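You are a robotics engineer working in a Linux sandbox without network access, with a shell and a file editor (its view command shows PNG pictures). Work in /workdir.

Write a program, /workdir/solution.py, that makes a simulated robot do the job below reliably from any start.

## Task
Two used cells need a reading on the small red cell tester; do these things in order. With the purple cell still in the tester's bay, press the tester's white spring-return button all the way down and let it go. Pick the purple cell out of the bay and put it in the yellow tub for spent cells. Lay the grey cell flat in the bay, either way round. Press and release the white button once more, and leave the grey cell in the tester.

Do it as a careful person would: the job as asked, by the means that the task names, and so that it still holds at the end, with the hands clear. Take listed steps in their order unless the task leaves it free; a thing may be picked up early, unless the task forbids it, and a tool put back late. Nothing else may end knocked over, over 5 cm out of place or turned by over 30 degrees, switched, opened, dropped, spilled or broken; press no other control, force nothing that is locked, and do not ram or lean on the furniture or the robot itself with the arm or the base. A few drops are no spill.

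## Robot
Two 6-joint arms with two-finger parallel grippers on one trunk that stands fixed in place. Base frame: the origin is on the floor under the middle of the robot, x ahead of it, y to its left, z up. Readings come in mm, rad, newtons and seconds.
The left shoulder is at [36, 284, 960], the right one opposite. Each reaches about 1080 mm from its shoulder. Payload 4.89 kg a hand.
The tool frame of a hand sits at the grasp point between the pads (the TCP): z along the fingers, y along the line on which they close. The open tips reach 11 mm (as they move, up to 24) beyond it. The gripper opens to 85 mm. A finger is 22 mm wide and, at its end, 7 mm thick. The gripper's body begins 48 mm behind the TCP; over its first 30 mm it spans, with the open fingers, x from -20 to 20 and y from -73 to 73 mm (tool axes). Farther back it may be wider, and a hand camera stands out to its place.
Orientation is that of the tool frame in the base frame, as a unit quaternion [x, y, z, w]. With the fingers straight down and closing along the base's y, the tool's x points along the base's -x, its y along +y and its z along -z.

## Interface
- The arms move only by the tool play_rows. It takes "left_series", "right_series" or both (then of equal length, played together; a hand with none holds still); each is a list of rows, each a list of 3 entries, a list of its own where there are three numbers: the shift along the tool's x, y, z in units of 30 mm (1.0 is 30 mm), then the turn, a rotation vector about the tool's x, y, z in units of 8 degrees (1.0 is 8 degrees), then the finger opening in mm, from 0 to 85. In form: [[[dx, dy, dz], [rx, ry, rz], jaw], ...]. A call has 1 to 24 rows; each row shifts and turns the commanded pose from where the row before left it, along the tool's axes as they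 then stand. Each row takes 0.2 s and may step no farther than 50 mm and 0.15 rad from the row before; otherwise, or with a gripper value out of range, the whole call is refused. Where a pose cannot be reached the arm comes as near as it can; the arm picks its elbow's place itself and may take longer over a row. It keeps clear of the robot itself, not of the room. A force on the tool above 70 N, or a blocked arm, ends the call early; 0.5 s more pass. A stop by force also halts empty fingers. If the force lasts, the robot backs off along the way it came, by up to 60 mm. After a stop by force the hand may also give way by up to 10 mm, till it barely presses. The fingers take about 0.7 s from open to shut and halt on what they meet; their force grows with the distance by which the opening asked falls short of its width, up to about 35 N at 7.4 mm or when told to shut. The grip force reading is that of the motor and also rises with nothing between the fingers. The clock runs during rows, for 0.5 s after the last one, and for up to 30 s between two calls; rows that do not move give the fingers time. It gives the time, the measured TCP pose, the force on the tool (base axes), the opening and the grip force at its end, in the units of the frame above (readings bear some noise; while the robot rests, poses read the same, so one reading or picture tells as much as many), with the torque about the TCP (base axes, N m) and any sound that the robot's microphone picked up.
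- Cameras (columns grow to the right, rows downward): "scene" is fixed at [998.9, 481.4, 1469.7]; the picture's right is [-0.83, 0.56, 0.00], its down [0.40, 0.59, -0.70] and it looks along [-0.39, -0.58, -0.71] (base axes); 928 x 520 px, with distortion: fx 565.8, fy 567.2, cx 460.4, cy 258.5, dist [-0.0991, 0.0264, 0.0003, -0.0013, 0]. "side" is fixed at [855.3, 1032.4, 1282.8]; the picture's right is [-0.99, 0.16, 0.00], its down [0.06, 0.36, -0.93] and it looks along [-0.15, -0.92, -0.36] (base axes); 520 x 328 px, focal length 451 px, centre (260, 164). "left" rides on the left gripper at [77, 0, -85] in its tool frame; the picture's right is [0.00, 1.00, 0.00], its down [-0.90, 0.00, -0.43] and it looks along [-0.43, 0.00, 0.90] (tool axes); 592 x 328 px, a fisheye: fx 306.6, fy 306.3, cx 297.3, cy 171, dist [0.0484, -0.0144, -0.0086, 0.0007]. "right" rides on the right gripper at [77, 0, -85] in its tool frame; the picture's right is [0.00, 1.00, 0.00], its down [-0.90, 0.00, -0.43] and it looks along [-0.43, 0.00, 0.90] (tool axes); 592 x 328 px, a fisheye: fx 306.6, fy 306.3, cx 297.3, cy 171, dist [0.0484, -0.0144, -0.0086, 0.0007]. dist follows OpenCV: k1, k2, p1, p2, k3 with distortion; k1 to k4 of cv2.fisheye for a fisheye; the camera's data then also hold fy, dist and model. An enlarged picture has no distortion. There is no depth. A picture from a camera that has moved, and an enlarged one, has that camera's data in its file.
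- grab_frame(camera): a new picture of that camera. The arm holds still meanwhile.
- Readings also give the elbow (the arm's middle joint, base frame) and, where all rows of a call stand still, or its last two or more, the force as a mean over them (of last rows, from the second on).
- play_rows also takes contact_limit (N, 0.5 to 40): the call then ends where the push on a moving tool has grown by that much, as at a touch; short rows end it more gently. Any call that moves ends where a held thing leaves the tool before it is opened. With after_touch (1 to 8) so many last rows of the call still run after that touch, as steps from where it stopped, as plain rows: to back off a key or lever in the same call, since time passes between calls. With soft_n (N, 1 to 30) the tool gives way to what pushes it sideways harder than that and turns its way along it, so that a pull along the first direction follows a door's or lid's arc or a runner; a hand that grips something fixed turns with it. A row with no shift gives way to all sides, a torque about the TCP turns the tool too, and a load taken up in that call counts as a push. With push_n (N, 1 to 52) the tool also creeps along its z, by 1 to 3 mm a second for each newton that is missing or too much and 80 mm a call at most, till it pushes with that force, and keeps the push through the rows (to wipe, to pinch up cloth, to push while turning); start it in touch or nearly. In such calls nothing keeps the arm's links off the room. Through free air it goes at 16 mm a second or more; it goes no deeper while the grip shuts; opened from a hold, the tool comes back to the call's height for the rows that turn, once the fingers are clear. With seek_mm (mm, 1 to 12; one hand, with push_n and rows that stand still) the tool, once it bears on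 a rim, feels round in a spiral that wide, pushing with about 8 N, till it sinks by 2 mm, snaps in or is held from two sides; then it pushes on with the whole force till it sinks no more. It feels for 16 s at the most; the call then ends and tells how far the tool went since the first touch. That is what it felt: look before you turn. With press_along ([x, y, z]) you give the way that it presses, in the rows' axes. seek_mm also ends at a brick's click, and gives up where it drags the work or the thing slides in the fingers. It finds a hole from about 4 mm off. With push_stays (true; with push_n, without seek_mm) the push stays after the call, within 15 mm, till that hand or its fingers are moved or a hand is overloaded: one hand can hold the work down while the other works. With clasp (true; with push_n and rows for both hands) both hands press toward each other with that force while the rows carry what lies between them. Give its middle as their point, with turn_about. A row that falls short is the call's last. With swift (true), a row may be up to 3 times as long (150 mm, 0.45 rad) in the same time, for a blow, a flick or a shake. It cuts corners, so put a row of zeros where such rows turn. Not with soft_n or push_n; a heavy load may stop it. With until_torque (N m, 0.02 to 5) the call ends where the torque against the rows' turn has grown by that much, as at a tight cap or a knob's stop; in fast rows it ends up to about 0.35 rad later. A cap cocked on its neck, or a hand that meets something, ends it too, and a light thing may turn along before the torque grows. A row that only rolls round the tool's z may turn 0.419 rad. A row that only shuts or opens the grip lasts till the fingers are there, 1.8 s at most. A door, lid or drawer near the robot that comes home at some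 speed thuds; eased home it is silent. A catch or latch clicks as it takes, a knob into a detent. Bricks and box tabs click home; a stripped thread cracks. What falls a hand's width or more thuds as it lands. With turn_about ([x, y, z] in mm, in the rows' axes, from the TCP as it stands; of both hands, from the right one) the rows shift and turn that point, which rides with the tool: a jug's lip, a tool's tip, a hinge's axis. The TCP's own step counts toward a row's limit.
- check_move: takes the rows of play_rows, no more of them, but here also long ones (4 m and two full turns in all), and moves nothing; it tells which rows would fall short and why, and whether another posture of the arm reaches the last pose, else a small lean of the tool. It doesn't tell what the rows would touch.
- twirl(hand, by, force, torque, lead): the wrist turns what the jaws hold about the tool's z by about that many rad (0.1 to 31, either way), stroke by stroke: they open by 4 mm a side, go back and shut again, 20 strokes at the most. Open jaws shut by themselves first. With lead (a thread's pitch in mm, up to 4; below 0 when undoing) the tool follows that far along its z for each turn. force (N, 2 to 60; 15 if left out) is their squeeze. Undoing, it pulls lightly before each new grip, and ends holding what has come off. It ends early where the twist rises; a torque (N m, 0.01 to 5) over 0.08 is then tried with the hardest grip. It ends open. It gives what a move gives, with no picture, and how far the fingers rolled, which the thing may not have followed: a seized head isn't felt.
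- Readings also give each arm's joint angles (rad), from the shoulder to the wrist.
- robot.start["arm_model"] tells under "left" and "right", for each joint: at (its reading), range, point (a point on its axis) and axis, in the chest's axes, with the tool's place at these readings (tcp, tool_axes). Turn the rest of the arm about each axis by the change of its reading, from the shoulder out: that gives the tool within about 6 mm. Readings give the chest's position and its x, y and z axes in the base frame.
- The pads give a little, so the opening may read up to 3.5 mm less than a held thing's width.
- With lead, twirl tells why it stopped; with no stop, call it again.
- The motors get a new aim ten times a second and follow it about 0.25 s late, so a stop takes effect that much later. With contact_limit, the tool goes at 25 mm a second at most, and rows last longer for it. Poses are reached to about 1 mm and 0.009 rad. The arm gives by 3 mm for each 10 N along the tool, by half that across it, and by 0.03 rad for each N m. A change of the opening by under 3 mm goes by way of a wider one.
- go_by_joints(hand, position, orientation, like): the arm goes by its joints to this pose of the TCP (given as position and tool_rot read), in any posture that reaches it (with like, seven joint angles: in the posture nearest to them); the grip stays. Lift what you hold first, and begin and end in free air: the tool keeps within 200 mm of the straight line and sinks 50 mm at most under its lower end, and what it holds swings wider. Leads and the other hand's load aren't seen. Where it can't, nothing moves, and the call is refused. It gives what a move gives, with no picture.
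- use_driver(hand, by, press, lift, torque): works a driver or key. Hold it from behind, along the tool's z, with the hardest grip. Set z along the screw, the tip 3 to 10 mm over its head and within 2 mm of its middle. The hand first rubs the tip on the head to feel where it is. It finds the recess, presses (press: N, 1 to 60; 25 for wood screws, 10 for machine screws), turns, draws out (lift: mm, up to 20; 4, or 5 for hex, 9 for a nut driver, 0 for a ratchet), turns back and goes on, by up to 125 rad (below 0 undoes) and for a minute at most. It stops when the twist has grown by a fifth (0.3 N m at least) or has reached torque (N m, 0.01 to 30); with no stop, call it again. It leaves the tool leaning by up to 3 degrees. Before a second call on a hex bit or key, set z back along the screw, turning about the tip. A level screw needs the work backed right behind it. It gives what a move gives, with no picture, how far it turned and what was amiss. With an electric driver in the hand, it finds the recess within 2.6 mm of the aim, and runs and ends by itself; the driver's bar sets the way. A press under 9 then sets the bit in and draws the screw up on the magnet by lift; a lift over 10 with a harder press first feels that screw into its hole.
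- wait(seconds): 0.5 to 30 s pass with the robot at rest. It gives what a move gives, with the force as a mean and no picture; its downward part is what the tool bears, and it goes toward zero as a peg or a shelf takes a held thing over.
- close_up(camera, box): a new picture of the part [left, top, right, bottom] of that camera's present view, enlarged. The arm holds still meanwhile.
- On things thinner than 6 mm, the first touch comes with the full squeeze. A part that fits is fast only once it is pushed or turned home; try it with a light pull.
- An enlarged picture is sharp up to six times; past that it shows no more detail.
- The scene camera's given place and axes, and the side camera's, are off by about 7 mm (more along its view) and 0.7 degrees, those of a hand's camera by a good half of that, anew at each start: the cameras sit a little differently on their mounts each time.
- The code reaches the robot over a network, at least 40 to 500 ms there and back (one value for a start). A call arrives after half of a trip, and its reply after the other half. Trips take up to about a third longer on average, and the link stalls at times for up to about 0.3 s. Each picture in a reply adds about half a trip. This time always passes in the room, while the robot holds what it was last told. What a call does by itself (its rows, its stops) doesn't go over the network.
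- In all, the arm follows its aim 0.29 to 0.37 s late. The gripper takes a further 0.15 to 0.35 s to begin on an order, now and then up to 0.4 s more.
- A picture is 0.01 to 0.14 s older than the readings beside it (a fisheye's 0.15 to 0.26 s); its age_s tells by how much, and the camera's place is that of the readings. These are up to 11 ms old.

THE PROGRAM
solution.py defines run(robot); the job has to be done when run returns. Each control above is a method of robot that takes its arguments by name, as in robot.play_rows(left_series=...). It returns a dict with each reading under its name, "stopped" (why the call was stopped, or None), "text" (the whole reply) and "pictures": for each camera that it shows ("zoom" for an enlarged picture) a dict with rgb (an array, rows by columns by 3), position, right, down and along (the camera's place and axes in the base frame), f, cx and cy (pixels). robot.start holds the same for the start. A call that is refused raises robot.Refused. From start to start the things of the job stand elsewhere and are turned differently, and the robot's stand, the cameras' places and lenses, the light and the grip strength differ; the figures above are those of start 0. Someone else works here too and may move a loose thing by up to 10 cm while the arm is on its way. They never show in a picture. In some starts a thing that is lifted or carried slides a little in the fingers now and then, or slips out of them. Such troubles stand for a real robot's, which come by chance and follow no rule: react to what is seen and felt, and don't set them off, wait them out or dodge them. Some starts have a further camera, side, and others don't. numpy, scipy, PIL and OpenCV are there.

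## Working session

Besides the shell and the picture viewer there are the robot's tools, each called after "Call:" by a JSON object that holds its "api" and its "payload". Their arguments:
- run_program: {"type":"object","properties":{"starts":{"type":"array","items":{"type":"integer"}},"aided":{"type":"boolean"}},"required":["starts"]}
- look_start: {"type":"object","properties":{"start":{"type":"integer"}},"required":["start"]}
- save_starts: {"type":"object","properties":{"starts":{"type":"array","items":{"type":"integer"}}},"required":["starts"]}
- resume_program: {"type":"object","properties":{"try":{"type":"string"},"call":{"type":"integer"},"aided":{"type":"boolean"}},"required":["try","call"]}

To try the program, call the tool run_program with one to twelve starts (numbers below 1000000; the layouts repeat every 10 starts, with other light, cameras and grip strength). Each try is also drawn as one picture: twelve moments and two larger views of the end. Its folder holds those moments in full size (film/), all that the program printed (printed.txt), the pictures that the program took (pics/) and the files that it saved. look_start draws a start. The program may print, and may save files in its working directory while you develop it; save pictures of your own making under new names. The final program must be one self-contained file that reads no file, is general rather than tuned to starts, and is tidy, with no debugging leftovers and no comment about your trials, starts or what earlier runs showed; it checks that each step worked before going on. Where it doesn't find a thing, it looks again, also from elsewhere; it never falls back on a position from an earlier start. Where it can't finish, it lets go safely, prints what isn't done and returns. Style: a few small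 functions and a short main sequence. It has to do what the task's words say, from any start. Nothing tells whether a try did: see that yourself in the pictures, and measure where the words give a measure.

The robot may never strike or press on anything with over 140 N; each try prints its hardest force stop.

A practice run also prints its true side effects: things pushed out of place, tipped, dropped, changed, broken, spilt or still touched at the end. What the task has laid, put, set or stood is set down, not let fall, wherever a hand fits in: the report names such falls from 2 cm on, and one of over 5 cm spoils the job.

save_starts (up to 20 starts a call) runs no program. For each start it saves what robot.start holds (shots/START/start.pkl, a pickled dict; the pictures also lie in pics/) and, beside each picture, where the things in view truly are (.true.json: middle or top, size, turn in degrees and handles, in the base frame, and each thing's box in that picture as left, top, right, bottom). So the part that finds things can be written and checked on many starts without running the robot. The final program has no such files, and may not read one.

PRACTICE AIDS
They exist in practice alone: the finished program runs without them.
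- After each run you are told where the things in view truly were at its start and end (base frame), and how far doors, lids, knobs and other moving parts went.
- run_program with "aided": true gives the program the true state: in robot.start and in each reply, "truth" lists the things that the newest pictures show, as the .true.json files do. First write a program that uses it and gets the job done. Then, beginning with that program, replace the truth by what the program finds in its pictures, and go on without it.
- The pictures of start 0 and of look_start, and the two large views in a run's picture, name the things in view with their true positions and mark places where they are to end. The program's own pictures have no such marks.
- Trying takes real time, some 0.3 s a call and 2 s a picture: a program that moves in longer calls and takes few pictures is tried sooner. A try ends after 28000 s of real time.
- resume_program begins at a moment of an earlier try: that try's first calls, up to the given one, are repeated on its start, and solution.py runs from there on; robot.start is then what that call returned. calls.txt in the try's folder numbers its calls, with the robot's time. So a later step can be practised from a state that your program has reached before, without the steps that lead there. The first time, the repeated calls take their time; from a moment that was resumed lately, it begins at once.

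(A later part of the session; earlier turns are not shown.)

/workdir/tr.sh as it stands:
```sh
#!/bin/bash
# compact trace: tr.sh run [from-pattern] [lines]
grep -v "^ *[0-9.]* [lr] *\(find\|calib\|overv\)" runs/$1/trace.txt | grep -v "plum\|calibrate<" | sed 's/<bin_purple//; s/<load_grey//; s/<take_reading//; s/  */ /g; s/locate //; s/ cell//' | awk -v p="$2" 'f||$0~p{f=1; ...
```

Call:
{"api": "run_program", "payload": {"starts": [70,71,72,73,74,75,76,78,79,84,85,88], "aided": true}}

```text
start 70: the program ran to its end; ended at 1031 s after 336 calls; force stops 0; side effects: none; picture: runs/022_start70/film.png
truly, at the start (base frame, mm): cell tester test button middle [863.0, -67.0, 773.0], slid to -0.0 (shut 0.0, open 2.0); used purple alkaline cell middle [912.0, -50.0, 776.0], turned -90.0 degrees; spent cell tub top [784.0, 186.0, 752.0], turned 108.0 degrees; used grey alkaline cell middle [832.0, -333.0, 757.0], turned 126.0 degrees; cell tester bay top [912.0, -50.0, 762.0], turned -90.0 degrees; spent cell tub middle [784.0, 186.0, 775.0], turned 108.0 degrees; spent alkaline cell middle [793.0, 189.0, 759.0], turned 108.0 degrees; spent alkaline cell middle [808.0, 194.0, 759.0], turned 108.0 degrees
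truly, at the end (base frame, mm): cell tester test button middle [860.0, -60.0, 773.0], slid to -0.0 (shut 0.0, open 2.0); used purple alkaline cell middle [775.0, 184.0, 767.0], turned -161.0 degrees; spent cell tub top [784.0, 186.0, 752.0], turned 108.0 degrees; used grey alkaline cell middle [910.0, -44.0, 769.0], turned -1.0 degrees; cell tester bay top [910.0, -43.0, 762.0], turned -91.0 degrees; spent cell tub middle [784.0, 186.0, 775.0], turned 108.0 degrees; spent alkaline cell middle [793.0, 189.0, 759.0], turned 108.0 degrees; spent alkaline cell middle [808.0, 194.0, 759.0], turned 108.0 degrees
truly, parts that move: cell tester test button slides from 0 (shut) to 2 (open) mm: -0 at the start, -0 to 2.3 on the way, -0 at the end; speed knob turns from 0 (shut) to 270 (open) degrees: 0 at the start, 0 to 0 on the way, 0 at the end; fan rig shaft turns from 0 (shut) to 360 (open) degrees: 0 at the start, 0 to 0 on the way, 0 at the end; fan rig switch slides from 0 (shut) to 8 (open) mm: 0 at the start, 0 to 0 on the way, 0 at the end; contact leaf slides from 0 (shut) to 3 (open) mm: -0 at the start, -0 to 1.9 on the way, 0.9 at the end; remote right key slides from 0 (shut) to 0 (open) mm: -0 at the start, -0 to -0 on the way, -0 at the end; parts scale tare button slides from 0 (shut) to 2 (open) mm: -0 at the start, -0 to -0 on the way, -0 at the end; top pedestal drawer slides from 0 (shut) to 455 (open) mm: 0 at the start, 0 to 0 on the way, 0 at the end
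CASE free
CASE side
CASE bay
CASE foot

start 71: the program ran to its end; ended at 4009 s after 1374 calls; force stops 0; side effects: used cell2 was dropped, not set down; picture: runs/022_start71/film.png
truly, at the start (base frame, mm): cell tester test button middle [863.0, -67.0, 773.0], slid to -0.0 (shut 0.0, open 2.0); used purple alkaline cell middle [912.0, -50.0, 776.0], turned -90.0 degrees; spent cell tub top [922.0, 250.0, 752.0], turned -95.0 degrees; used grey alkaline cell middle [926.0, -378.0, 757.0], turned -30.0 degrees; cell tester bay top [912.0, -50.0, 762.0], turned -90.0 degrees; spent alkaline cell middle [897.0, 252.0, 759.0], turned -95.0 degrees; spent cell tub middle [922.0, 250.0, 775.0], turned -95.0 degrees; spent alkaline cell middle [913.0, 251.0, 759.0], turned -95.0 degrees
truly, at the end (base frame, mm): cell tester test button middle [863.0, -67.0, 773.0], slid to -0.0 (shut 0.0, open 2.0); used purple alkaline cell middle [950.0, 263.0, 777.0], turned -90.0 degrees; spent cell tub top [922.0, 250.0, 752.0], turned -95.0 degrees; used grey alkaline cell middle [1014.0, -4.0, 757.0], turned -87.0 degrees; cell tester bay top [912.0, -50.0, 762.0], turned -90.0 degrees; spent alkaline cell middle [894.0, 252.0, 759.0], turned -95.0 degrees; spent alkaline cell middle [910.0, 251.0, 759.0], turned -95.0 degrees; spent cell tub middle [922.0, 250.0, 775.0], turned -95.0 degrees
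truly, parts that move: cell tester test button slides from 0 (shut) to 2 (open) mm: -0 at the start, -0 to 2.2 on the way, -0 at the end; contact leaf slides from 0 (shut) to 3 (open) mm: -0 at the start, -0 to -0 on the way, -0 at the end; speed knob turns from 0 (shut) to 270 (open) degrees: 0 at the start, 0 to 0 on the way, 0 at the end; fan rig shaft turns from 0 (shut) to 360 (open) degrees: 0 at the start, 0 to 0 on the way, -0 at the end; fan rig switch slides from 0 (shut) to 8 (open) mm: 0 at the start, 0 to 0 on the way, 0 at the end; dimmer knob turns from 0 (shut) to 270 (open) degrees: 0 at the start, 0 to 0 on the way, 0 at the end; remote right key slides from 0 (shut) to 0 (open) mm: -0 at the start, -0 to -0 on the way, -0 at the end; remote up key slides from 0 (shut) to 0 (open) mm: -0 at the start, -0 to -0 on the way, -0 at the end
Setback: the cell slipped out of the fingers
Setback: the cell slipped out of the fingers
Setback: the cell slipped out of the fingers
Setback: the cell slipped out of the fingers
Setback: the cell slipped out of the fingers
Setback: the cell slipped out of the fingers
Setback: the fingers did not get round the grey cell
Setback: the fingers did not get round the grey cell
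Setback: the fingers did not get round the grey cell
Setback: the fingers did not get round the grey cell
Setback: the cell slipped out of the fingers
Setback: the upright grey cell is nowhere to be seen
Setback: the upright grey cell is nowhere to be seen
Setback: the upright grey cell is nowhere to be seen
Setback: the upright grey cell is nowhere to be seen
Setback: the upright grey cell is nowhere to be seen
Not done: lay the grey cell in the bay; press the button with the grey cell in the bay

start 72: the program ran to its end; ended at 1146 s after 367 calls; force stops 0; side effects: none; picture: runs/022_start72/film.png
truly, at the start (base frame, mm): cell tester test button middle [863.0, -67.0, 773.0], slid to -0.0 (shut 0.0, open 2.0); used purple alkaline cell middle [912.0, -50.0, 776.0], turned -90.0 degrees; spent cell tub top [779.0, -67.0, 752.0], turned -167.0 degrees; used grey alkaline cell middle [917.0, -236.0, 757.0], turned 111.0 degrees; cell tester bay top [912.0, -50.0, 762.0], turned -90.0 degrees; spent alkaline cell middle [774.0, -43.0, 759.0], turned -167.0 degrees; spent cell tub middle [779.0, -67.0, 775.0], turned -167.0 degrees; spent alkaline cell middle [777.0, -58.0, 759.0], turned -167.0 degrees
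truly, at the end (base frame, mm): cell tester test button middle [859.0, -67.0, 773.0], slid to -0.0 (shut 0.0, open 2.0); used purple alkaline cell middle [788.0, -93.0, 759.0], turned -168.0 degrees; spent cell tub top [779.0, -67.0, 752.0], turned -167.0 degrees; used grey alkaline cell middle [908.0, -49.0, 769.0], turned 0.0 degrees; cell tester bay top [908.0, -50.0, 762.0], turned -90.0 degrees; spent alkaline cell middle [773.0, -42.0, 759.0], turned -167.0 degrees; spent cell tub middle [779.0, -67.0, 775.0], turned -167.0 degrees; spent alkaline cell middle [777.0, -58.0, 759.0], turned -168.0 degrees
truly, parts that move: cell tester test button slides from 0 (shut) to 2 (open) mm: -0 at the start, -0 to 2.3 on the way, -0 at the end; speed knob turns from 0 (shut) to 270 (open) degrees: 0 at the start, 0 to 0 on the way, 0 at the end; fan rig shaft turns from 0 (shut) to 360 (open) degrees: 0 at the start, 0 to 0 on the way, 0 at the end; fan rig switch slides from 0 (shut) to 8 (open) mm: 0 at the start, 0 to 0 on the way, 0 at the end; contact leaf slides from 0 (shut) to 3 (open) mm: -0 at the start, -0 to 1.9 on the way, 0.9 at the end; parts scale tare button slides from 0 (shut) to 2 (open) mm: -0 at the start, -0 to -0 on the way, -0 at the end; dimmer knob turns from 0 (shut) to 270 (open) degrees: 0 at the start, 0 to 0 on the way, 0 at the end; test button slides from 0 (shut) to 2 (open) mm: -0 at the start, -0 to -0 on the way, -0 at the end
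Setback: the cell slipped out of the fingers
Setback: the cell slipped out of the fingers
Setback: there is no room to grip the purple cell
Setback: the cell slipped out of the fingers
Setback: the cell slipped out of the fingers
Setback: the grey cell is no longer where it was
Setback: the cell slipped out of the fingers
Setback: the cell slipped out of the fingers
Done.

start 73: the program ran to its end; ended at 894 s after 307 calls; force stops 0; side effects: none; picture: runs/022_start73/film.png
truly, at the start (base frame, mm): cell tester test button middle [913.0, -17.0, 773.0], slid to -0.0 (shut 0.0, open 2.0); used purple alkaline cell middle [962.0, 0.0, 776.0], turned -90.0 degrees; spent cell tub top [805.0, 203.0, 752.0], turned -103.0 degrees; used grey alkaline cell middle [829.0, -83.0, 757.0], turned -21.0 degrees; cell tester bay top [962.0, 0.0, 762.0], turned -90.0 degrees; spent alkaline cell middle [781.0, 208.0, 759.0], turned -103.0 degrees; spent cell tub middle [805.0, 203.0, 775.0], turned -103.0 degrees; spent alkaline cell middle [796.0, 205.0, 759.0], turned -103.0 degrees
truly, at the end (base frame, mm): cell tester test button middle [910.0, -7.0, 773.0], slid to -0.0 (shut 0.0, open 2.0); used purple alkaline cell middle [813.0, 199.0, 767.0], turned -13.0 degrees; spent cell tub top [805.0, 203.0, 752.0], turned -103.0 degrees; used grey alkaline cell middle [960.0, 9.0, 769.0], turned 179.0 degrees; cell tester bay top [959.0, 9.0, 762.0], turned -91.0 degrees; spent alkaline cell middle [781.0, 208.0, 759.0], turned -103.0 degrees; spent cell tub middle [805.0, 203.0, 775.0], turned -103.0 degrees; spent alkaline cell middle [796.0, 205.0, 759.0], turned -103.0 degrees
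truly, parts that move: cell tester test button slides from 0 (shut) to 2 (open) mm: -0 at the start, -0 to 2.3 on the way, -0 at the end; contact leaf slides from 0 (shut) to 3 (open) mm: -0 at the start, -0 to 1.9 on the way, 0.9 at the end; speed knob turns from 0 (shut) to 270 (open) degrees: 0 at the start, 0 to 0 on the way, 0 at the end; dimmer knob turns from 0 (shut) to 270 (open) degrees: 0 at the start, 0 to 0 on the way, 0 at the end; fan rig shaft turns from 0 (shut) to 360 (open) degrees: 0 at the start, 0 to 0 on the way, 0 at the end; fan rig switch slides from 0 (shut) to 8 (open) mm: 0 at the start, 0 to 0 on the way, 0 at the end; top pedestal drawer slides from 0 (shut) to 455 (open) mm: 0 at the start, 0 to 0 on the way, 0 at the end; parts scale tare button slides from 0 (shut) to 2 (open) mm: -0 at the start, -0 to -0 on the way, -0 at the end
CASE free
CASE side
CASE bay
setup foot the place is out of reach

start 74: the program ran to its end; ended at 780 s after 251 calls; force stops 0; side effects: none; picture: runs/022_start74/film.png
truly, at the start (base frame, mm): used purple alkaline cell middle [962.0, 0.0, 776.0], turned -90.0 degrees; spent cell tub top [904.0, 363.0, 752.0], turned 129.0 degrees; used grey alkaline cell middle [1009.0, -180.0, 757.0], turned 28.0 degrees; cell tester bay top [962.0, 0.0, 762.0], turned -90.0 degrees
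truly, at the end (base frame, mm): cell tester test button middle [910.0, -19.0, 773.0], slid to -0.0 (shut 0.0, open 2.0); used purple alkaline cell middle [1007.0, -93.0, 757.0], turned -105.0 degrees; spent cell tub top [904.0, 363.0, 752.0], turned 129.0 degrees; used grey alkaline cell middle [1009.0, -180.0, 757.0], turned 28.0 degrees; cell tester bay top [959.0, -2.0, 762.0], turned -90.0 degrees
truly, parts that move: speed knob turns from 0 (shut) to 270 (open) degrees: 0 at the start, 0 to 0 on the way, 0 at the end; fan rig switch slides from 0 (shut) to 8 (open) mm: 0 at the start, 0 to 0 on the way, 0 at the end; fan rig shaft turns from 0 (shut) to 360 (open) degrees: 0 at the start, 0 to 0 on the way, 0 at the end; test button slides from 0 (shut) to 2 (open) mm: -0 at the start, -0 to -0 on the way, -0 at the end; dimmer knob turns from 0 (shut) to 270 (open) degrees: 0 at the start, 0 to 0 on the way, 0 at the end; trainer switch slides from 0 (shut) to 8 (open) mm: 0 at the start, 0 to 0 on the way, 0 at the end; cell tester test button slides from 0 (shut) to 2 (open) mm: -0 at the start, -0 to 2.4 on the way, -0 at the end; contact leaf slides from 0 (shut) to 3 (open) mm: -0 at the start, -0 to -0 on the way, -0 at the end
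Setback: the cell slipped out of the fingers
Setback: the cell lies where the fingers cannot get at it
Setback: the cell lies where the fingers cannot get at it
Setback: the cell lies where the fingers cannot get at it
Setback: the cell lies where the fingers cannot get at it
Setback: the cell lies where the fingers cannot get at it
Setback: the cell lies where the fingers cannot get at it
Setback: the cell lies where the fingers cannot get at it
Setback: the cell lies where the fingers cannot get at it
Setback: the cell lies where the fingers cannot get at it
Setback: the cell lies where the fingers cannot get at it
Setback: the cell lies where the fingers cannot get at it
Not done: put the purple cell in the tub; lay the grey cell in the bay; press the button with the grey cell in the bay

start 75: the program ran to its end; ended at 863 s after 303 calls; force stops 0; side effects: none; picture: runs/022_start75/film.png
truly, at the start (base frame, mm): cell tester test button middle [913.0, -17.0, 773.0], slid to -0.0 (shut 0.0, open 2.0); used purple alkaline cell middle [962.0, 0.0, 776.0], turned -90.0 degrees; spent cell tub top [797.0, 115.0, 752.0], turned -113.0 degrees; used grey alkaline cell middle [996.0, -306.0, 757.0], turned -29.0 degrees; cell tester bay top [962.0, 0.0, 762.0], turned -90.0 degrees; spent alkaline cell middle [774.0, 125.0, 759.0], turned -113.0 degrees; spent cell tub middle [797.0, 115.0, 775.0], turned -113.0 degrees; spent alkaline cell middle [789.0, 118.0, 759.0], turned -113.0 degrees
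truly, at the end (base frame, mm): cell tester test button middle [910.0, -18.0, 773.0], slid to -0.0 (shut 0.0, open 2.0); used purple alkaline cell middle [805.0, 110.0, 767.0], turned 157.0 degrees; spent cell tub top [797.0, 115.0, 752.0], turned -113.0 degrees; used grey alkaline cell middle [960.0, -1.0, 769.0], turned -180.0 degrees; cell tester bay top [959.0, 0.0, 762.0], turned -90.0 degrees; spent alkaline cell middle [774.0, 125.0, 759.0], turned -113.0 degrees; spent cell tub middle [797.0, 115.0, 775.0], turned -113.0 degrees; spent alkaline cell middle [788.0, 119.0, 759.0], turned -113.0 degrees
truly, parts that move: cell tester test button slides from 0 (shut) to 2 (open) mm: -0 at the start, -0 to 2.3 on the way, -0 at the end; contact leaf slides from 0 (shut) to 3 (open) mm: -0 at the start, -0 to 1.9 on the way, 0.9 at the end; speed knob turns from 0 (shut) to 270 (open) degrees: 0 at the start, 0 to 0 on the way, 0 at the end; fan rig shaft turns from 0 (shut) to 360 (open) degrees: 0 at the start, 0 to 0 on the way, 0 at the end; fan rig switch slides from 0 (shut) to 8 (open) mm: 0 at the start, 0 to 0 on the way, 0 at the end; top pedestal drawer slides from 0 (shut) to 455 (open) mm: 0 at the start, 0 to 0 on the way, 0 at the end; parts scale tare button slides from 0 (shut) to 2 (open) mm: -0 at the start, -0 to -0 on the way, -0 at the end; dimmer knob turns from 0 (shut) to 270 (open) degrees: 0 at the start, 0 to 0 on the way, 0 at the end
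Setback: the cell slipped out of the fingers
Setback: the cell slipped out of the fingers
Setback: the cell slipped out of the fingers
Setback: the cell slipped out of the fingers
Setback: the cell slipped out of the fingers
Setback: the cell slipped out of the fingers
Setback: the fingers did not get round the grey cell
Done.

start 76: the program ran to its end; ended at 1486 s after 500 calls; force stops 0; side effects: none; picture: runs/022_start76/film.png
truly, at the start (base frame, mm): cell tester test button middle [863.0, 33.0, 773.0], slid to -0.0 (shut 0.0, open 2.0); used purple alkaline cell middle [912.0, 50.0, 776.0], turned -90.0 degrees; spent cell tub top [818.0, 426.0, 752.0], turned 34.0 degrees; used grey alkaline cell middle [769.0, -37.0, 757.0], turned 21.0 degrees; cell tester bay top [912.0, 50.0, 762.0], turned -90.0 degrees; spent cell tub middle [818.0, 426.0, 775.0], turned 34.0 degrees; spent alkaline cell middle [823.0, 418.0, 759.0], turned 34.0 degrees; spent alkaline cell middle [832.0, 405.0, 759.0], turned 34.0 degrees
truly, at the end (base frame, mm): cell tester test button middle [860.0, 39.0, 773.0], slid to -0.0 (shut 0.0, open 2.0); used purple alkaline cell middle [811.0, 438.0, 759.0], turned 35.0 degrees; spent cell tub top [818.0, 426.0, 752.0], turned 34.0 degrees; used grey alkaline cell middle [909.0, 56.0, 769.0], turned 180.0 degrees; cell tester bay top [909.0, 56.0, 762.0], turned -90.0 degrees; spent cell tub middle [818.0, 426.0, 775.0], turned 34.0 degrees; spent alkaline cell middle [820.0, 423.0, 759.0], turned 33.0 degrees; spent alkaline cell middle [832.0, 405.0, 759.0], turned 33.0 degrees
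truly, parts that move: cell tester test button slides from 0 (shut) to 2 (open) mm: -0 at the start, -0 to 2.3 on the way, -0 at the end; speed knob turns from 0 (shut) to 270 (open) degrees: 0 at the start, 0 to 0 on the way, 0 at the end; fan rig shaft turns from 0 (shut) to 360 (open) degrees: 0 at the start, 0 to 0 on the way, 0 at the end; fan rig switch slides from 0 (shut) to 8 (open) mm: 0 at the start, 0 to 0 on the way, 0 at the end; dimmer knob turns from 0 (shut) to 270 (open) degrees: 0 at the start, 0 to 0 on the way, 0 at the end; test button slides from 0 (shut) to 2 (open) mm: -0 at the start, -0 to -0 on the way, -0 at the end; trainer switch slides from 0 (shut) to 8 (open) mm: 0 at the start, 0 to 0 on the way, 0 at the end; contact leaf slides from 0 (shut) to 3 (open) mm: -0 at the start, -0 to 1.9 on the way, 0.9 at the end
Setback: the cell slipped out of the fingers
Setback: the grey cell is no longer where it was
CASE free
CASE side
Setback: the cell slipped out of the fingers
CASE bay
CASE foot

start 78: the program ran to its end; ended at 646 s after 203 calls; force stops 0; side effects: none; picture: runs/022_start78/film.png
truly, at the start (base frame, mm): cell tester test button middle [913.0, -17.0, 773.0], slid to -0.0 (shut 0.0, open 2.0); used purple alkaline cell middle [962.0, 0.0, 776.0], turned -90.0 degrees; spent cell tub top [993.0, 367.0, 753.0], turned -61.0 degrees; used grey alkaline cell middle [832.0, -253.0, 757.0], turned 138.0 degrees; cell tester bay top [962.0, 0.0, 762.0], turned -90.0 degrees
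truly, at the end (base frame, mm): cell tester test button middle [912.0, -17.0, 773.0], slid to -0.0 (shut 0.0, open 2.0); used purple alkaline cell middle [999.0, 381.0, 761.0], turned -91.0 degrees; spent cell tub top [993.0, 367.0, 753.0], turned -61.0 degrees; used grey alkaline cell middle [961.0, 1.0, 769.0], turned -180.0 degrees; cell tester bay top [961.0, 0.0, 762.0], turned -90.0 degrees
truly, parts that move: cell tester test button slides from 0 (shut) to 2 (open) mm: -0 at the start, -0 to 2.3 on the way, -0 at the end; speed knob turns from 0 (shut) to 270 (open) degrees: 0 at the start, 0 to 0 on the way, 0 at the end; fan rig switch slides from 0 (shut) to 8 (open) mm: 0 at the start, 0 to 0 on the way, 0 at the end; fan rig shaft turns from 0 (shut) to 360 (open) degrees: 0 at the start, 0 to 0 on the way, 0 at the end; test button slides from 0 (shut) to 2 (open) mm: -0 at the start, -0 to -0 on the way, -0 at the end; dimmer knob turns from 0 (shut) to 270 (open) degrees: 0 at the start, 0 to 0 on the way, 0 at the end; trainer switch slides from 0 (shut) to 8 (open) mm: 0 at the start, 0 to 0 on the way, 0 at the end; contact leaf slides from 0 (shut) to 3 (open) mm: -0 at the start, -0 to 1.9 on the way, 0.9 at the end
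Setback: the cell slipped out of the fingers
Setback: the cell slipped out of the fingers
Setback: the cell slipped out of the fingers
Setback: the cell slipped out of the fingers
Setback: the cell slipped out of the fingers
Done.

start 79: the program ran to its end; ended at 807 s after 241 calls; force stops 0; side effects: none; picture: runs/022_start79/film.png
truly, at the start (base frame, mm): cell tester test button middle [863.0, -17.0, 773.0], slid to -0.0 (shut 0.0, open 2.0); used purple alkaline cell middle [912.0, 0.0, 776.0], turned -90.0 degrees; spent cell tub top [903.0, 230.0, 752.0], turned -3.0 degrees; used grey alkaline cell middle [982.0, -323.0, 757.0], turned -19.0 degrees; cell tester bay top [912.0, 0.0, 762.0], turned -90.0 degrees; spent cell tub middle [903.0, 230.0, 775.0], turned -3.0 degrees; spent alkaline cell middle [903.0, 221.0, 759.0], turned -3.0 degrees; spent alkaline cell middle [902.0, 205.0, 759.0], turned -3.0 degrees
truly, at the end (base frame, mm): cell tester test button middle [862.0, -17.0, 773.0], slid to -0.0 (shut 0.0, open 2.0); used purple alkaline cell middle [906.0, 258.0, 759.0], turned -3.0 degrees; spent cell tub top [903.0, 230.0, 752.0], turned -3.0 degrees; used grey alkaline cell middle [911.0, 0.0, 769.0], turned 180.0 degrees; cell tester bay top [911.0, 0.0, 762.0], turned -90.0 degrees; spent cell tub middle [903.0, 230.0, 775.0], turned -3.0 degrees; spent alkaline cell middle [903.0, 221.0, 759.0], turned -4.0 degrees; spent alkaline cell middle [902.0, 205.0, 759.0], turned -3.0 degrees
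truly, parts that move: cell tester test button slides from 0 (shut) to 2 (open) mm: -0 at the start, -0 to 2.3 on the way, -0 at the end; contact leaf slides from 0 (shut) to 3 (open) mm: -0 at the start, -0 to 2 on the way, 0.9 at the end; speed knob turns from 0 (shut) to 270 (open) degrees: 0 at the start, 0 to 0 on the way, 0 at the end; fan rig shaft turns from 0 (shut) to 360 (open) degrees: 0 at the start, 0 to 0 on the way, 0 at the end; fan rig switch slides from 0 (shut) to 8 (open) mm: 0 at the start, 0 to 0 on the way, 0 at the end; parts scale tare button slides from 0 (shut) to 2 (open) mm: -0 at the start, -0 to -0 on the way, -0 at the end; dimmer knob turns from 0 (shut) to 270 (open) degrees: 0 at the start, 0 to 0 on the way, 0 at the end; servo arm turns from -90 (shut) to 90 (open) degrees: -0 at the start, -0 to -0 on the way, -0 at the end
Setback: the cell slipped out of the fingers
Setback: the cell slipped out of the fingers
Setback: the cell slipped out of the fingers
Setback: the cell slipped out of the fingers
Setback: the cell slipped out of the fingers
Setback: the grey cell is no longer where it was
Done.

start 84: the program ran to its end; ended at 660 s after 204 calls; force stops 0; side effects: none; picture: runs/022_start84/film.png
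truly, at the start (base frame, mm): cell tester test button middle [913.0, -17.0, 773.0], slid to -0.0 (shut 0.0, open 2.0); used purple alkaline cell middle [962.0, 0.0, 776.0], turned -90.0 degrees; spent cell tub top [904.0, 363.0, 752.0], turned 129.0 degrees; used grey alkaline cell middle [1009.0, -180.0, 757.0], turned 28.0 degrees; cell tester bay top [962.0, 0.0, 762.0], turned -90.0 degrees; spent cell tub middle [904.0, 363.0, 775.0], turned 129.0 degrees; spent alkaline cell middle [911.0, 368.0, 759.0], turned 129.0 degrees; spent alkaline cell middle [924.0, 379.0, 759.0], turned 129.0 degrees
truly, at the end (base frame, mm): cell tester test button middle [913.0, -17.0, 773.0], slid to -0.0 (shut 0.0, open 2.0); used purple alkaline cell middle [1053.0, -102.0, 757.0], turned -105.0 degrees; spent cell tub top [904.0, 363.0, 752.0], turned 129.0 degrees; used grey alkaline cell middle [1009.0, -180.0, 757.0], turned 28.0 degrees; cell tester bay top [962.0, 0.0, 762.0], turned -90.0 degrees; spent cell tub middle [904.0, 363.0, 775.0], turned 129.0 degrees; spent alkaline cell middle [911.0, 368.0, 759.0], turned 129.0 degrees; spent alkaline cell middle [924.0, 379.0, 759.0], turned 129.0 degrees
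truly, parts that move: cell tester test button slides from 0 (shut) to 2 (open) mm: -0 at the start, -0 to 2.2 on the way, -0 at the end; speed knob turns from 0 (shut) to 270 (open) degrees: 0 at the start, 0 to 0 on the way, 0 at the end; fan rig shaft turns from 0 (shut) to 360 (open) degrees: 0 at the start, 0 to 0 on the way, 0 at the end; fan rig switch slides from 0 (shut) to 8 (open) mm: 0 at the start, 0 to 0 on the way, 0 at the end; dimmer knob turns from 0 (shut) to 270 (open) degrees: 0 at the start, 0 to 0 on the way, 0 at the end; test button slides from 0 (shut) to 2 (open) mm: -0 at the start, -0 to -0 on the way, -0 at the end; trainer switch slides from 0 (shut) to 8 (open) mm: 0 at the start, 0 to 0 on the way, 0 at the end; contact leaf slides from 0 (shut) to 3 (open) mm: -0 at the start, -0 to -0 on the way, -0 at the end
Setback: the cell slipped out of the fingers
Setback: the cell lies where the fingers cannot get at it
Setback: the cell lies where the fingers cannot get at it
Setback: the cell lies where the fingers cannot get at it
Setback: the cell lies where the fingers cannot get at it
Setback: the cell lies where the fingers cannot get at it
Setback: the cell lies where the fingers cannot get at it
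Setback: the cell lies where the fingers cannot get at it
Setback: the cell lies where the fingers cannot get at it
Setback: the cell lies where the fingers cannot get at it
Setback: the cell lies where the fingers cannot get at it
Setback: the cell lies where the fingers cannot get at it
Not done: put the purple cell in the tub; lay the grey cell in the bay; press the button with the grey cell in the bay

start 85: the program ran to its end; ended at 835 s after 278 calls; force stops 0; side effects: none; picture: runs/022_start85/film.png
truly, at the start (base frame, mm): cell tester test button middle [913.0, -17.0, 773.0], slid to -0.0 (shut 0.0, open 2.0); used purple alkaline cell middle [962.0, 0.0, 776.0], turned -90.0 degrees; spent cell tub top [797.0, 115.0, 752.0], turned -113.0 degrees; used grey alkaline cell middle [996.0, -306.0, 757.0], turned -29.0 degrees; cell tester bay top [962.0, 0.0, 762.0], turned -90.0 degrees; spent alkaline cell middle [774.0, 125.0, 759.0], turned -113.0 degrees; spent cell tub middle [797.0, 115.0, 775.0], turned -113.0 degrees; spent alkaline cell middle [789.0, 118.0, 759.0], turned -113.0 degrees
truly, at the end (base frame, mm): cell tester test button middle [910.0, -17.0, 773.0], slid to -0.0 (shut 0.0, open 2.0); used purple alkaline cell middle [802.0, 111.0, 768.0], turned -22.0 degrees; spent cell tub top [797.0, 115.0, 752.0], turned -113.0 degrees; used grey alkaline cell middle [960.0, -1.0, 769.0], turned 0.0 degrees; cell tester bay top [959.0, 0.0, 762.0], turned -90.0 degrees; spent alkaline cell middle [774.0, 125.0, 759.0], turned -113.0 degrees; spent cell tub middle [797.0, 115.0, 775.0], turned -113.0 degrees; spent alkaline cell middle [789.0, 118.0, 759.0], turned -113.0 degrees
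truly, parts that move: cell tester test button slides from 0 (shut) to 2 (open) mm: -0 at the start, -0 to 2.2 on the way, -0 at the end; speed knob turns from 0 (shut) to 270 (open) degrees: 0 at the start, 0 to 0 on the way, 0 at the end; fan rig switch slides from 0 (shut) to 8 (open) mm: 0 at the start, 0 to 0 on the way, 0 at the end; fan rig shaft turns from 0 (shut) to 360 (open) degrees: 0 at the start, 0 to 0 on the way, 0 at the end; contact leaf slides from 0 (shut) to 3 (open) mm: -0 at the start, -0 to 2 on the way, 0.9 at the end; top pedestal drawer slides from 0 (shut) to 455 (open) mm: 0 at the start, 0 to 0 on the way, 0 at the end; parts scale tare button slides from 0 (shut) to 2 (open) mm: -0 at the start, -0 to -0 on the way, -0 at the end; dimmer knob turns from 0 (shut) to 270 (open) degrees: 0 at the start, 0 to 0 on the way, 0 at the end
Setback: the cell slipped out of the fingers
Setback: the cell slipped out of the fingers
Setback: the cell slipped out of the fingers
Setback: the cell slipped out of the fingers
Setback: the cell slipped out of the fingers
Setback: the cell slipped out of the fingers
Done.

start 88: the program ran to its end; ended at 727 s after 234 calls; force stops 0; side effects: used cell2 was dropped, not set down; picture: runs/022_start88/film.png
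truly, at the start (base frame, mm): cell tester test button middle [913.0, -17.0, 773.0], slid to -0.0 (shut 0.0, open 2.0); used purple alkaline cell middle [962.0, 0.0, 776.0], turned -90.0 degrees; spent cell tub top [993.0, 367.0, 753.0], turned -61.0 degrees; used grey alkaline cell middle [832.0, -253.0, 757.0], turned 138.0 degrees; cell tester bay top [962.0, 0.0, 762.0], turned -90.0 degrees
truly, at the end (base frame, mm): cell tester test button middle [913.0, -17.0, 773.0], slid to -0.0 (shut 0.0, open 2.0); used purple alkaline cell middle [1007.0, 360.0, 768.0], turned 27.0 degrees; spent cell tub top [993.0, 367.0, 753.0], turned -61.0 degrees; used grey alkaline cell middle [1068.0, -17.0, 757.0], turned -7.0 degrees; cell tester bay top [962.0, 0.0, 762.0], turned -90.0 degrees
truly, parts that move: cell tester test button slides from 0 (shut) to 2 (open) mm: -0 at the start, -0 to 2.3 on the way, -0 at the end; speed knob turns from 0 (shut) to 270 (open) degrees: 0 at the start, 0 to 0 on the way, 0 at the end; fan rig switch slides from 0 (shut) to 8 (open) mm: 0 at the start, 0 to 0 on the way, 0 at the end; fan rig shaft turns from 0 (shut) to 360 (open) degrees: 0 at the start, 0 to 0 on the way, 0 at the end; dimmer knob turns from 0 (shut) to 270 (open) degrees: 0 at the start, 0 to 0 on the way, 0 at the end; test button slides from 0 (shut) to 2 (open) mm: -0 at the start, -0 to -0 on the way, -0 at the end; trainer switch slides from 0 (shut) to 8 (open) mm: 0 at the start, 0 to 0 on the way, 0 at the end; contact leaf slides from 0 (shut) to 3 (open) mm: -0 at the start, -0 to -0 on the way, -0 at the end
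Setback: the cell slipped out of the fingers
Setback: the cell slipped out of the fingers
Setback: the cell slipped out of the fingers
Setback: the cell lies where the fingers cannot get at it
Setback: the cell lies where the fingers cannot get at it
Setback: the cell lies where the fingers cannot get at it
Setback: the cell lies where the fingers cannot get at it
Setback: the cell lies where the fingers cannot get at it
Setback: the cell lies where the fingers cannot get at it
Setback: the cell lies where the fingers cannot get at it
Setback: the cell lies where the fingers cannot get at it
Setback: the cell lies where the fingers cannot get at it
Setback: the cell lies where the fingers cannot get at it
Not done: lay the grey cell in the bay; press the button with the grey cell in the bay
```

```bash
cd /workdir; for s in 70 73 76; do echo == $s; ./tr.sh 022_start$s "CASE" 900 | grep "CASE\|find<find_cell<pick \[\|draw_clear<pick" | grep -v "look_round\|hover\|rise" | cut -c1-130 | head -32; done
```

```text
== 70
CASE free
 423.2 r draw_clear<pick<get [ 918.9 -180.2 799.7] F [ 0.5 -0.2 0.6] w 0.2 stopped in row 13 
 427.8 r draw_clear<pick<get [ 888.5 -179.6 798.5] F [-1. -0.2 2.9] w 0.2 
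CASE side
 663.2 r draw_clear<pick<get [908.5 -94.6 799.8] F [-0.6 0.7 -0.4] w 0.1 stopped in row 13 
 667.8 r draw_clear<pick<get [ 885.3 -115. 798.3] F [-0.9 -0.8 3. ] w 0.1 
CASE bay
CASE foot
 grey [86, 87, 88] find<find_cell<pick [985.7 -44.6 758.6 63 -1] truth [987.0 -44.0 757.0 63 22] 0.70
== 73
CASE free
CASE side
 584.6 r draw_clear<pick<get [959.5 -46.7 799.8] F [ 0.4 -0.3 0.4] w 0.0 stopped in row 12 
 589.2 r draw_clear<pick<get [934.9 -66.2 797.3] F [-0.5 -0.7 2.9] w 0.0 
CASE bay
== 76
CASE free
 638.0 l draw_clear<pick<get [919.2 -79.2 799.7] F [-0.3 -0.8 0.2] w 0.0 stopped in row 14 
 642.7 l draw_clear<pick<get [888.8 -77.9 794. ] F [-0.4 0.1 0.6] w 0.0 
CASE side
1036.3 l draw_clear<pick<get [908.7 2.6 799.9] F [-0.8 0. 0.5] w 0.0 stopped in row 13 
1041.0 l draw_clear<pick<get [885.9 -16.5 795.4] F [ 0. -0.2 0.2] w 0.0 
CASE bay
CASE foot
 grey [162, 163, 164] find<find_cell<pick [987.4 55.2 757.6 118 -0] truth [987.0 55.0 757.0 118 179] 0.68
```

```bash
cd /workdir; for s in 74 84 88; do echo == $s; ./tr.sh 022_start$s "forced drop" 900 | grep "forced\|find<find_cell<pick \[\|draw_clear<pick\|park\|Setback" | grep -v "look_round\|hover\|rise" | cut -c1-130 | head -14; done; echo == 71; ./tr.sh 022_start71 "forced drop" 3000 | grep "forced\|find<find_cell<pick \[\|[rl] pick\|truth: purple\|park\|Setback" | grep -v "look_round\|hover\|rise" | cut -c1-130 | head -75
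```

```text
== 74
forced drop put_in_tub -1 of 21
Setback: the slipped out of the fingers
 purple [18, 19, 20] find<find_cell<pick [1002.5 -78.0 757.8 -104 1] truth [1003.0 -79.0 757.0 -104 55] 0.83
 180.9 l draw_clear<pick [1000.3 -83.1 764.5] F [-1. 0.2 1.9] w 0.0 stopped in row 15 
 184.1 l draw_clear<pick [983.6 -97.2 751.2] F [-0.6 0.7 2.3] w 0.0 
 purple [21, 22, 23] find<find_cell<pick [1005.0 -82.0 757.6 -103 -1] truth [1005.0 -83.0 757.0 -104 68] 0.83
 215.1 l draw_clear<pick [1004.5 -82.1 765.8] F [ 0. -0.5 -0.2] w 0.0 stopped in row 11 
 218.1 l draw_clear<pick [989.6 -92.4 754.6] F [-0.5 0.2 1.4] w 0.0 
 purple [24, 25, 26] find<find_cell<pick [1006.3 -85.6 757.5 -105 0] truth [1006.0 -86.0 757.0 -104 90] 0.82
 250.8 l draw_clear<pick [1005. -84. 765.4] F [0.6 1.3 0.8] w 0.0 stopped in row 11 
 253.8 l draw_clear<pick [989.4 -94.5 753. ] F [0.4 0.1 0.6] w 0.0 
 purple [27, 28, 29] find<find_cell<pick [1005.9 -88.2 757.4 -104 -0] truth [1006.0 -89.0 757.0 -104 112] 0.82
 286.2 l draw_clear<pick [1003.6 -87.2 765.2] F [-0.8 0.1 1.2] w 0.0 stopped in row 12 
 289.3 l draw_clear<pick [989.3 -97.2 756.1] F [2.8 1.2 4. ] w 0.0 
== 84
forced drop put_in_tub -1 of 21
Setback: the slipped out of the fingers
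 purple [21] sightings<find<find_cell<pick [1068.1 -107.4 757.2 -101 14] truth [1053.0 -102.0 757.0 -105 101] 0.92
 purple [22, 23, 24] find<find_cell<pick [1052.8 -101.3 757.9 -105 -1] truth [1053.0 -102.0 757.0 -105 101] 0.75
Setback: the lies where the fingers cannot get at it
 purple [28, 29, 30] find<find_cell<pick [1053.0 -101.7 757.5 -106 0] truth [1053.0 -102.0 757.0 -105 101] 0.76
Setback: the lies where the fingers cannot get at it
 purple [34, 35, 36] find<find_cell<pick [1053.2 -101.7 757.4 -106 0] truth [1053.0 -102.0 757.0 -105 101] 0.76
Setback: the lies where the fingers cannot get at it
 purple [40, 41, 42] find<find_cell<pick [1053.0 -101.5 758.0 -104 -1] truth [1053.0 -102.0 757.0 -105 101] 0.75
Setback: the lies where the fingers cannot get at it
 purple [46, 47, 48] find<find_cell<pick [1053.0 -101.5 757.6 -105 -2] truth [1053.0 -102.0 757.0 -105 101] 0.75
Setback: the lies where the fingers cannot get at it
 purple [52, 53, 54] find<find_cell<pick [1053.2 -101.6 757.7 -105 -1] truth [1053.0 -102.0 757.0 -105 101] 0.75
== 88
forced drop put_in_tub 17 of 19
Setback: the slipped out of the fingers
 154.8 l park<take_hand [ 509.1 233. 1041.5] F [-0.4 -0.1 0.1] w 85.2 
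 grey [21, 22, 23] find<find_cell<pick [832.1 -253.4 757.7 138 0] truth [832.0 -253.0 757.0 138 0] 0.74
forced drop lay_in_bay -1 of 10
Setback: the slipped out of the fingers
 grey [28, 29, 30] find<find_cell<pick [846.7 -266.0 757.6 140 1] truth [847.0 -266.0 757.0 139 1] 0.74
forced drop lay_in_bay 8 of 10
Setback: the slipped out of the fingers
 grey [35, 36, 37] find<find_cell<pick [1067.0 -16.3 757.8 -7 -1] truth [1068.0 -17.0 757.0 -7 155] 0.68
Setback: the lies where the fingers cannot get at it
 grey [41, 42, 43] find<find_cell<pick [1067.6 -16.4 757.4 -7 -0] truth [1068.0 -17.0 757.0 -7 155] 0.67
Setback: the lies where the fingers cannot get at it
 grey [47, 48, 49] find<find_cell<pick [1067.6 -16.3 757.1 -7 0] truth [1068.0 -17.0 757.0 -7 155] 0.67
== 71
forced drop put_in_tub 9 of 14
Setback: the slipped out of the fingers
 truth: purple [938.0 187.0 757.0 -33 82] pic 15
 purple [18, 19, 20] find<find_cell<pick [936.9 187.0 759.8 -31 -4] truth [938.0 187.0 757.0 -33 82] 0.64
 truth: purple [931.0 183.0 757.0 -33 158] pic 21
 purple [21, 22, 23] find<find_cell<pick [930.3 183.1 757.9 -32 -1] truth [931.0 183.0 757.0 -33 158] 0.77
 214.3 l pick [924.4 180.8 770.9] F [ 0. 0. -0.1] w 23.8 
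 217.2 l pick [928.2 185.7 754.1] F [-0.5 0.1 0.7] w 23.8 stopped in row 12 
Setback: the slipped out of the fingers
 truth: purple [931.0 191.0 757.0 -32 116] pic 25
 purple [28, 29, 30] find<find_cell<pick [930.0 190.6 759.1 -30 -5] truth [931.0 191.0 757.0 -32 116] 0.67
 truth: purple [927.0 184.0 757.0 -32 180] pic 31
 purple [31, 32, 33] find<find_cell<pick [926.2 184.2 758.3 -31 -1] truth [927.0 184.0 757.0 -32 180] 0.75
 304.3 l pick [922.2 183.1 772.1] F [0.2 0.2 0.3] w 23.7 
 307.4 l pick [924.7 186.8 754.2] F [ 0.5 -0.4 0.1] w 23.7 stopped in row 13 
Setback: the slipped out of the fingers
 truth: purple [925.0 191.0 757.0 -34 132] pic 35
 purple [38, 39, 40] find<find_cell<pick [923.6 190.7 758.8 -32 -6] truth [925.0 191.0 757.0 -34 132] 0.70
 truth: purple [922.0 184.0 757.0 -34 158] pic 41
 purple [41, 42, 43] find<find_cell<pick [921.1 184.4 757.9 -34 -0] truth [922.0 184.0 757.0 -34 158] 0.77
 393.4 l pick [917.4 183.6 770.7] F [0.3 0.1 0.2] w 23.4 
 396.4 l pick [919. 186.7 753.8] F [-0.3 0.5 1. ] w 23.4 stopped in row 12 
forced drop put_in_tub 6 of 6
Setback: the slipped out of the fingers
 truth: purple [950.0 263.0 777.0 -90 78] pic 45
 426.8 l park<take_hand [ 604.8 236.8 1057.2] F [-0.3 -0. 0.2] w 84.7 
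 grey [51, 52, 53] find<find_cell<pick [925.4 -378.2 757.3 -29 -1] truth [926.0 -378.0 757.0 -30 0] 0.66
 476.2 r pick [ 934.2 -383.5 771.4] F [-0.2 -0.2 -0.1] w 24.3 
 479.7 r pick [ 935. -383.2 750.8] F [0. 0.1 0.1] w 24.3 
Setback: the slipped out of the fingers
 grey [61] sightings<find<find_cell<pick [906.1 226.1 758.1 2 25] truth [942.0 -382.0 775.0 19 90] 0.65
 grey [68] sightings<find<find_cell<pick [947.4 -389.3 757.2 -63 -6] truth [942.0 -382.0 775.0 19 90] 0.47
 upright grey [72, 73, 74] find<find_cell<pick [942.5 -382.1 748.3 9 0] truth None 0.72
 grey [75, 76, 77] find<find_cell<pick [911.5 -382.8 757.2 180 -1] truth [911.0 -383.0 757.0 -180 116] 0.69
 667.8 r pick [ 921.5 -382.8 770.3] F [-0.1 -0.1 -0.3] w 23.9 
 671.1 r pick [ 921.4 -383. 751.8] F [ 0.1 -0.2 -0.1] w 23.9 
forced drop lay_in_bay 11 of 12
Setback: the slipped out of the fingers
 grey [85] sightings<find<find_cell<pick [1042.0 -166.1 757.2 79 -2] truth [1039.0 -162.0 757.0 78 90] 0.62
 grey [86, 87, 88] find<find_cell<pick [1039.0 -162.5 757.8 79 -0] truth [1039.0 -162.0 757.0 78 90] 0.61
 757.7 r pick [1036.4 -152.1 770.2] F [ 0. -0.1 0. ] w 23.9 
 758.9 r pick [1037.4 -152.2 767.8] F [ 0.7 -0.7 0.8] w 24.4 stopped in row 3 ( 
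 grey [90, 91, 92] find<find_cell<pick [1039.2 -162.4 757.6 78 -1] truth [1039.0 -162.0 757.0 78 90] 0.61
Setback: the fingers did not get round the grey
 grey [96, 97, 98] find<find_cell<pick [1039.8 -165.0 758.3 81 -0] truth [1040.0 -164.0 757.0 81 42] 0.62
 845.0 r pick [1037.9 -154.9 771. ] F [ 0.1 -0.2 0. ] w 24.1 
 846.6 r pick [1039.8 -154.3 767.7] F [ 0.1 -0.3 0.9] w 24.4 stopped in row 5 ( 
 grey [100, 101, 102] find<find_cell<pick [1040.2 -164.9 757.7 81 0] truth [1040.0 -165.0 757.0 81 45] 0.61
Setback: the fingers did not get round the grey
 grey [106, 107, 108] find<find_cell<pick [1039.2 -167.3 757.4 83 0] truth [1039.0 -167.0 757.0 83 0] 0.61
 grey [109, 110, 111] find<find_cell<pick [1037.5 -169.7 757.6 84 -0] truth [1038.0 -169.0 757.0 84 68] 0.61
 grey [112, 113, 114] find<find_cell<pick [1033.4 -172.0 758.3 84 -1] truth [1034.0 -171.0 757.0 84 135] 0.65
1002.5 r pick [1030.7 -161.1 770.9] F [-0.2 0.2 -0.3] w 24.1 
1004.9 r pick [1033.9 -161.6 759.2] F [-0.1 1.1 -0.3] w 24.1 stopped in row 9 ( 
 grey [116, 117, 118] find<find_cell<pick [1033.3 -172.1 758.3 84 -1] truth [1034.0 -171.0 757.0 84 135] 0.67
Setback: the fingers did not get round the grey
 grey [122, 123, 124] find<find_cell<pick [1032.1 -174.6 758.3 84 -0] truth [1032.0 -174.0 757.0 84 158] 0.67
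1093.9 r pick [1029.8 -163.8 771.4] F [-0. 0. 0.] w 23.5 
1096.4 r pick [1033.7 -164.3 758.9] F [0.2 0.5 0.4] w 23.5 stopped in row 10 
 grey [126, 127, 128] find<find_cell<pick [1032.2 -174.6 758.2 84 -1] truth [1032.0 -174.0 757.0 84 158] 0.66
Setback: the fingers did not get round the grey
 grey [132, 133, 134] find<find_cell<pick [1030.6 -176.9 758.1 85 -0] truth [1031.0 -176.0 757.0 86 90] 0.66
1186.1 r pick [1028.2 -165.6 772.4] F [ 0.2 -0.1 -0.1] w 24.6 
1189.1 r pick [1032.2 -167. 754.1] F [ 0.3 -0.1 0.2] w 23.9 stopped in row 12 
forced drop lay_in_bay 12 of 15
Setback: the slipped out of the fingers
 grey [142] sightings<find<find_cell<pick [905.3 226.2 757.2 2 25] truth [1013.0 -18.0 757.0 -75 176] 0.65
 grey [147] sightings<find<find_cell<pick [1012.4 -22.4 757.2 -105 32] truth [1013.0 -18.0 757.0 -75 176] 0.49
 grey [148, 150, 151] find<find_cell<pick [1012.7 -17.5 757.1 -75 -1] truth [1013.0 -18.0 757.0 -75 176] 0.66
 grey [152, 154, 155] find<find_cell<pick [1012.8 -12.2 756.3 -80 2] truth [1013.0 -13.0 757.0 -82 158] 0.55
 grey [163] sightings<find<find_cell<pick [906.0 226.4 758.0 1 25] truth [1014.0 -8.0 757.0 -86 135] 0.65
 grey [169] sightings<find<find_cell<pick [1026.8 -40.7 783.2 171 -20] truth [1014.0 -8.0 757.0 -86 135] 0.55
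 grey [172, 173] find<find_cell<pick [1011.9 -7.9 756.6 -80 5] truth [1014.0 -8.0 757.0 -86 135] 0.47
 grey [180] sightings<find<find_cell<pick [905.4 226.0 757.4 2 25] truth [1014.0 -4.0 757.0 -87 108] 0.65
 grey [185] sightings<find<find_cell<pick [1028.1 -17.4 772.6 172 -34] truth [1014.0 -4.0 757.0 -87 108] 0.48
```

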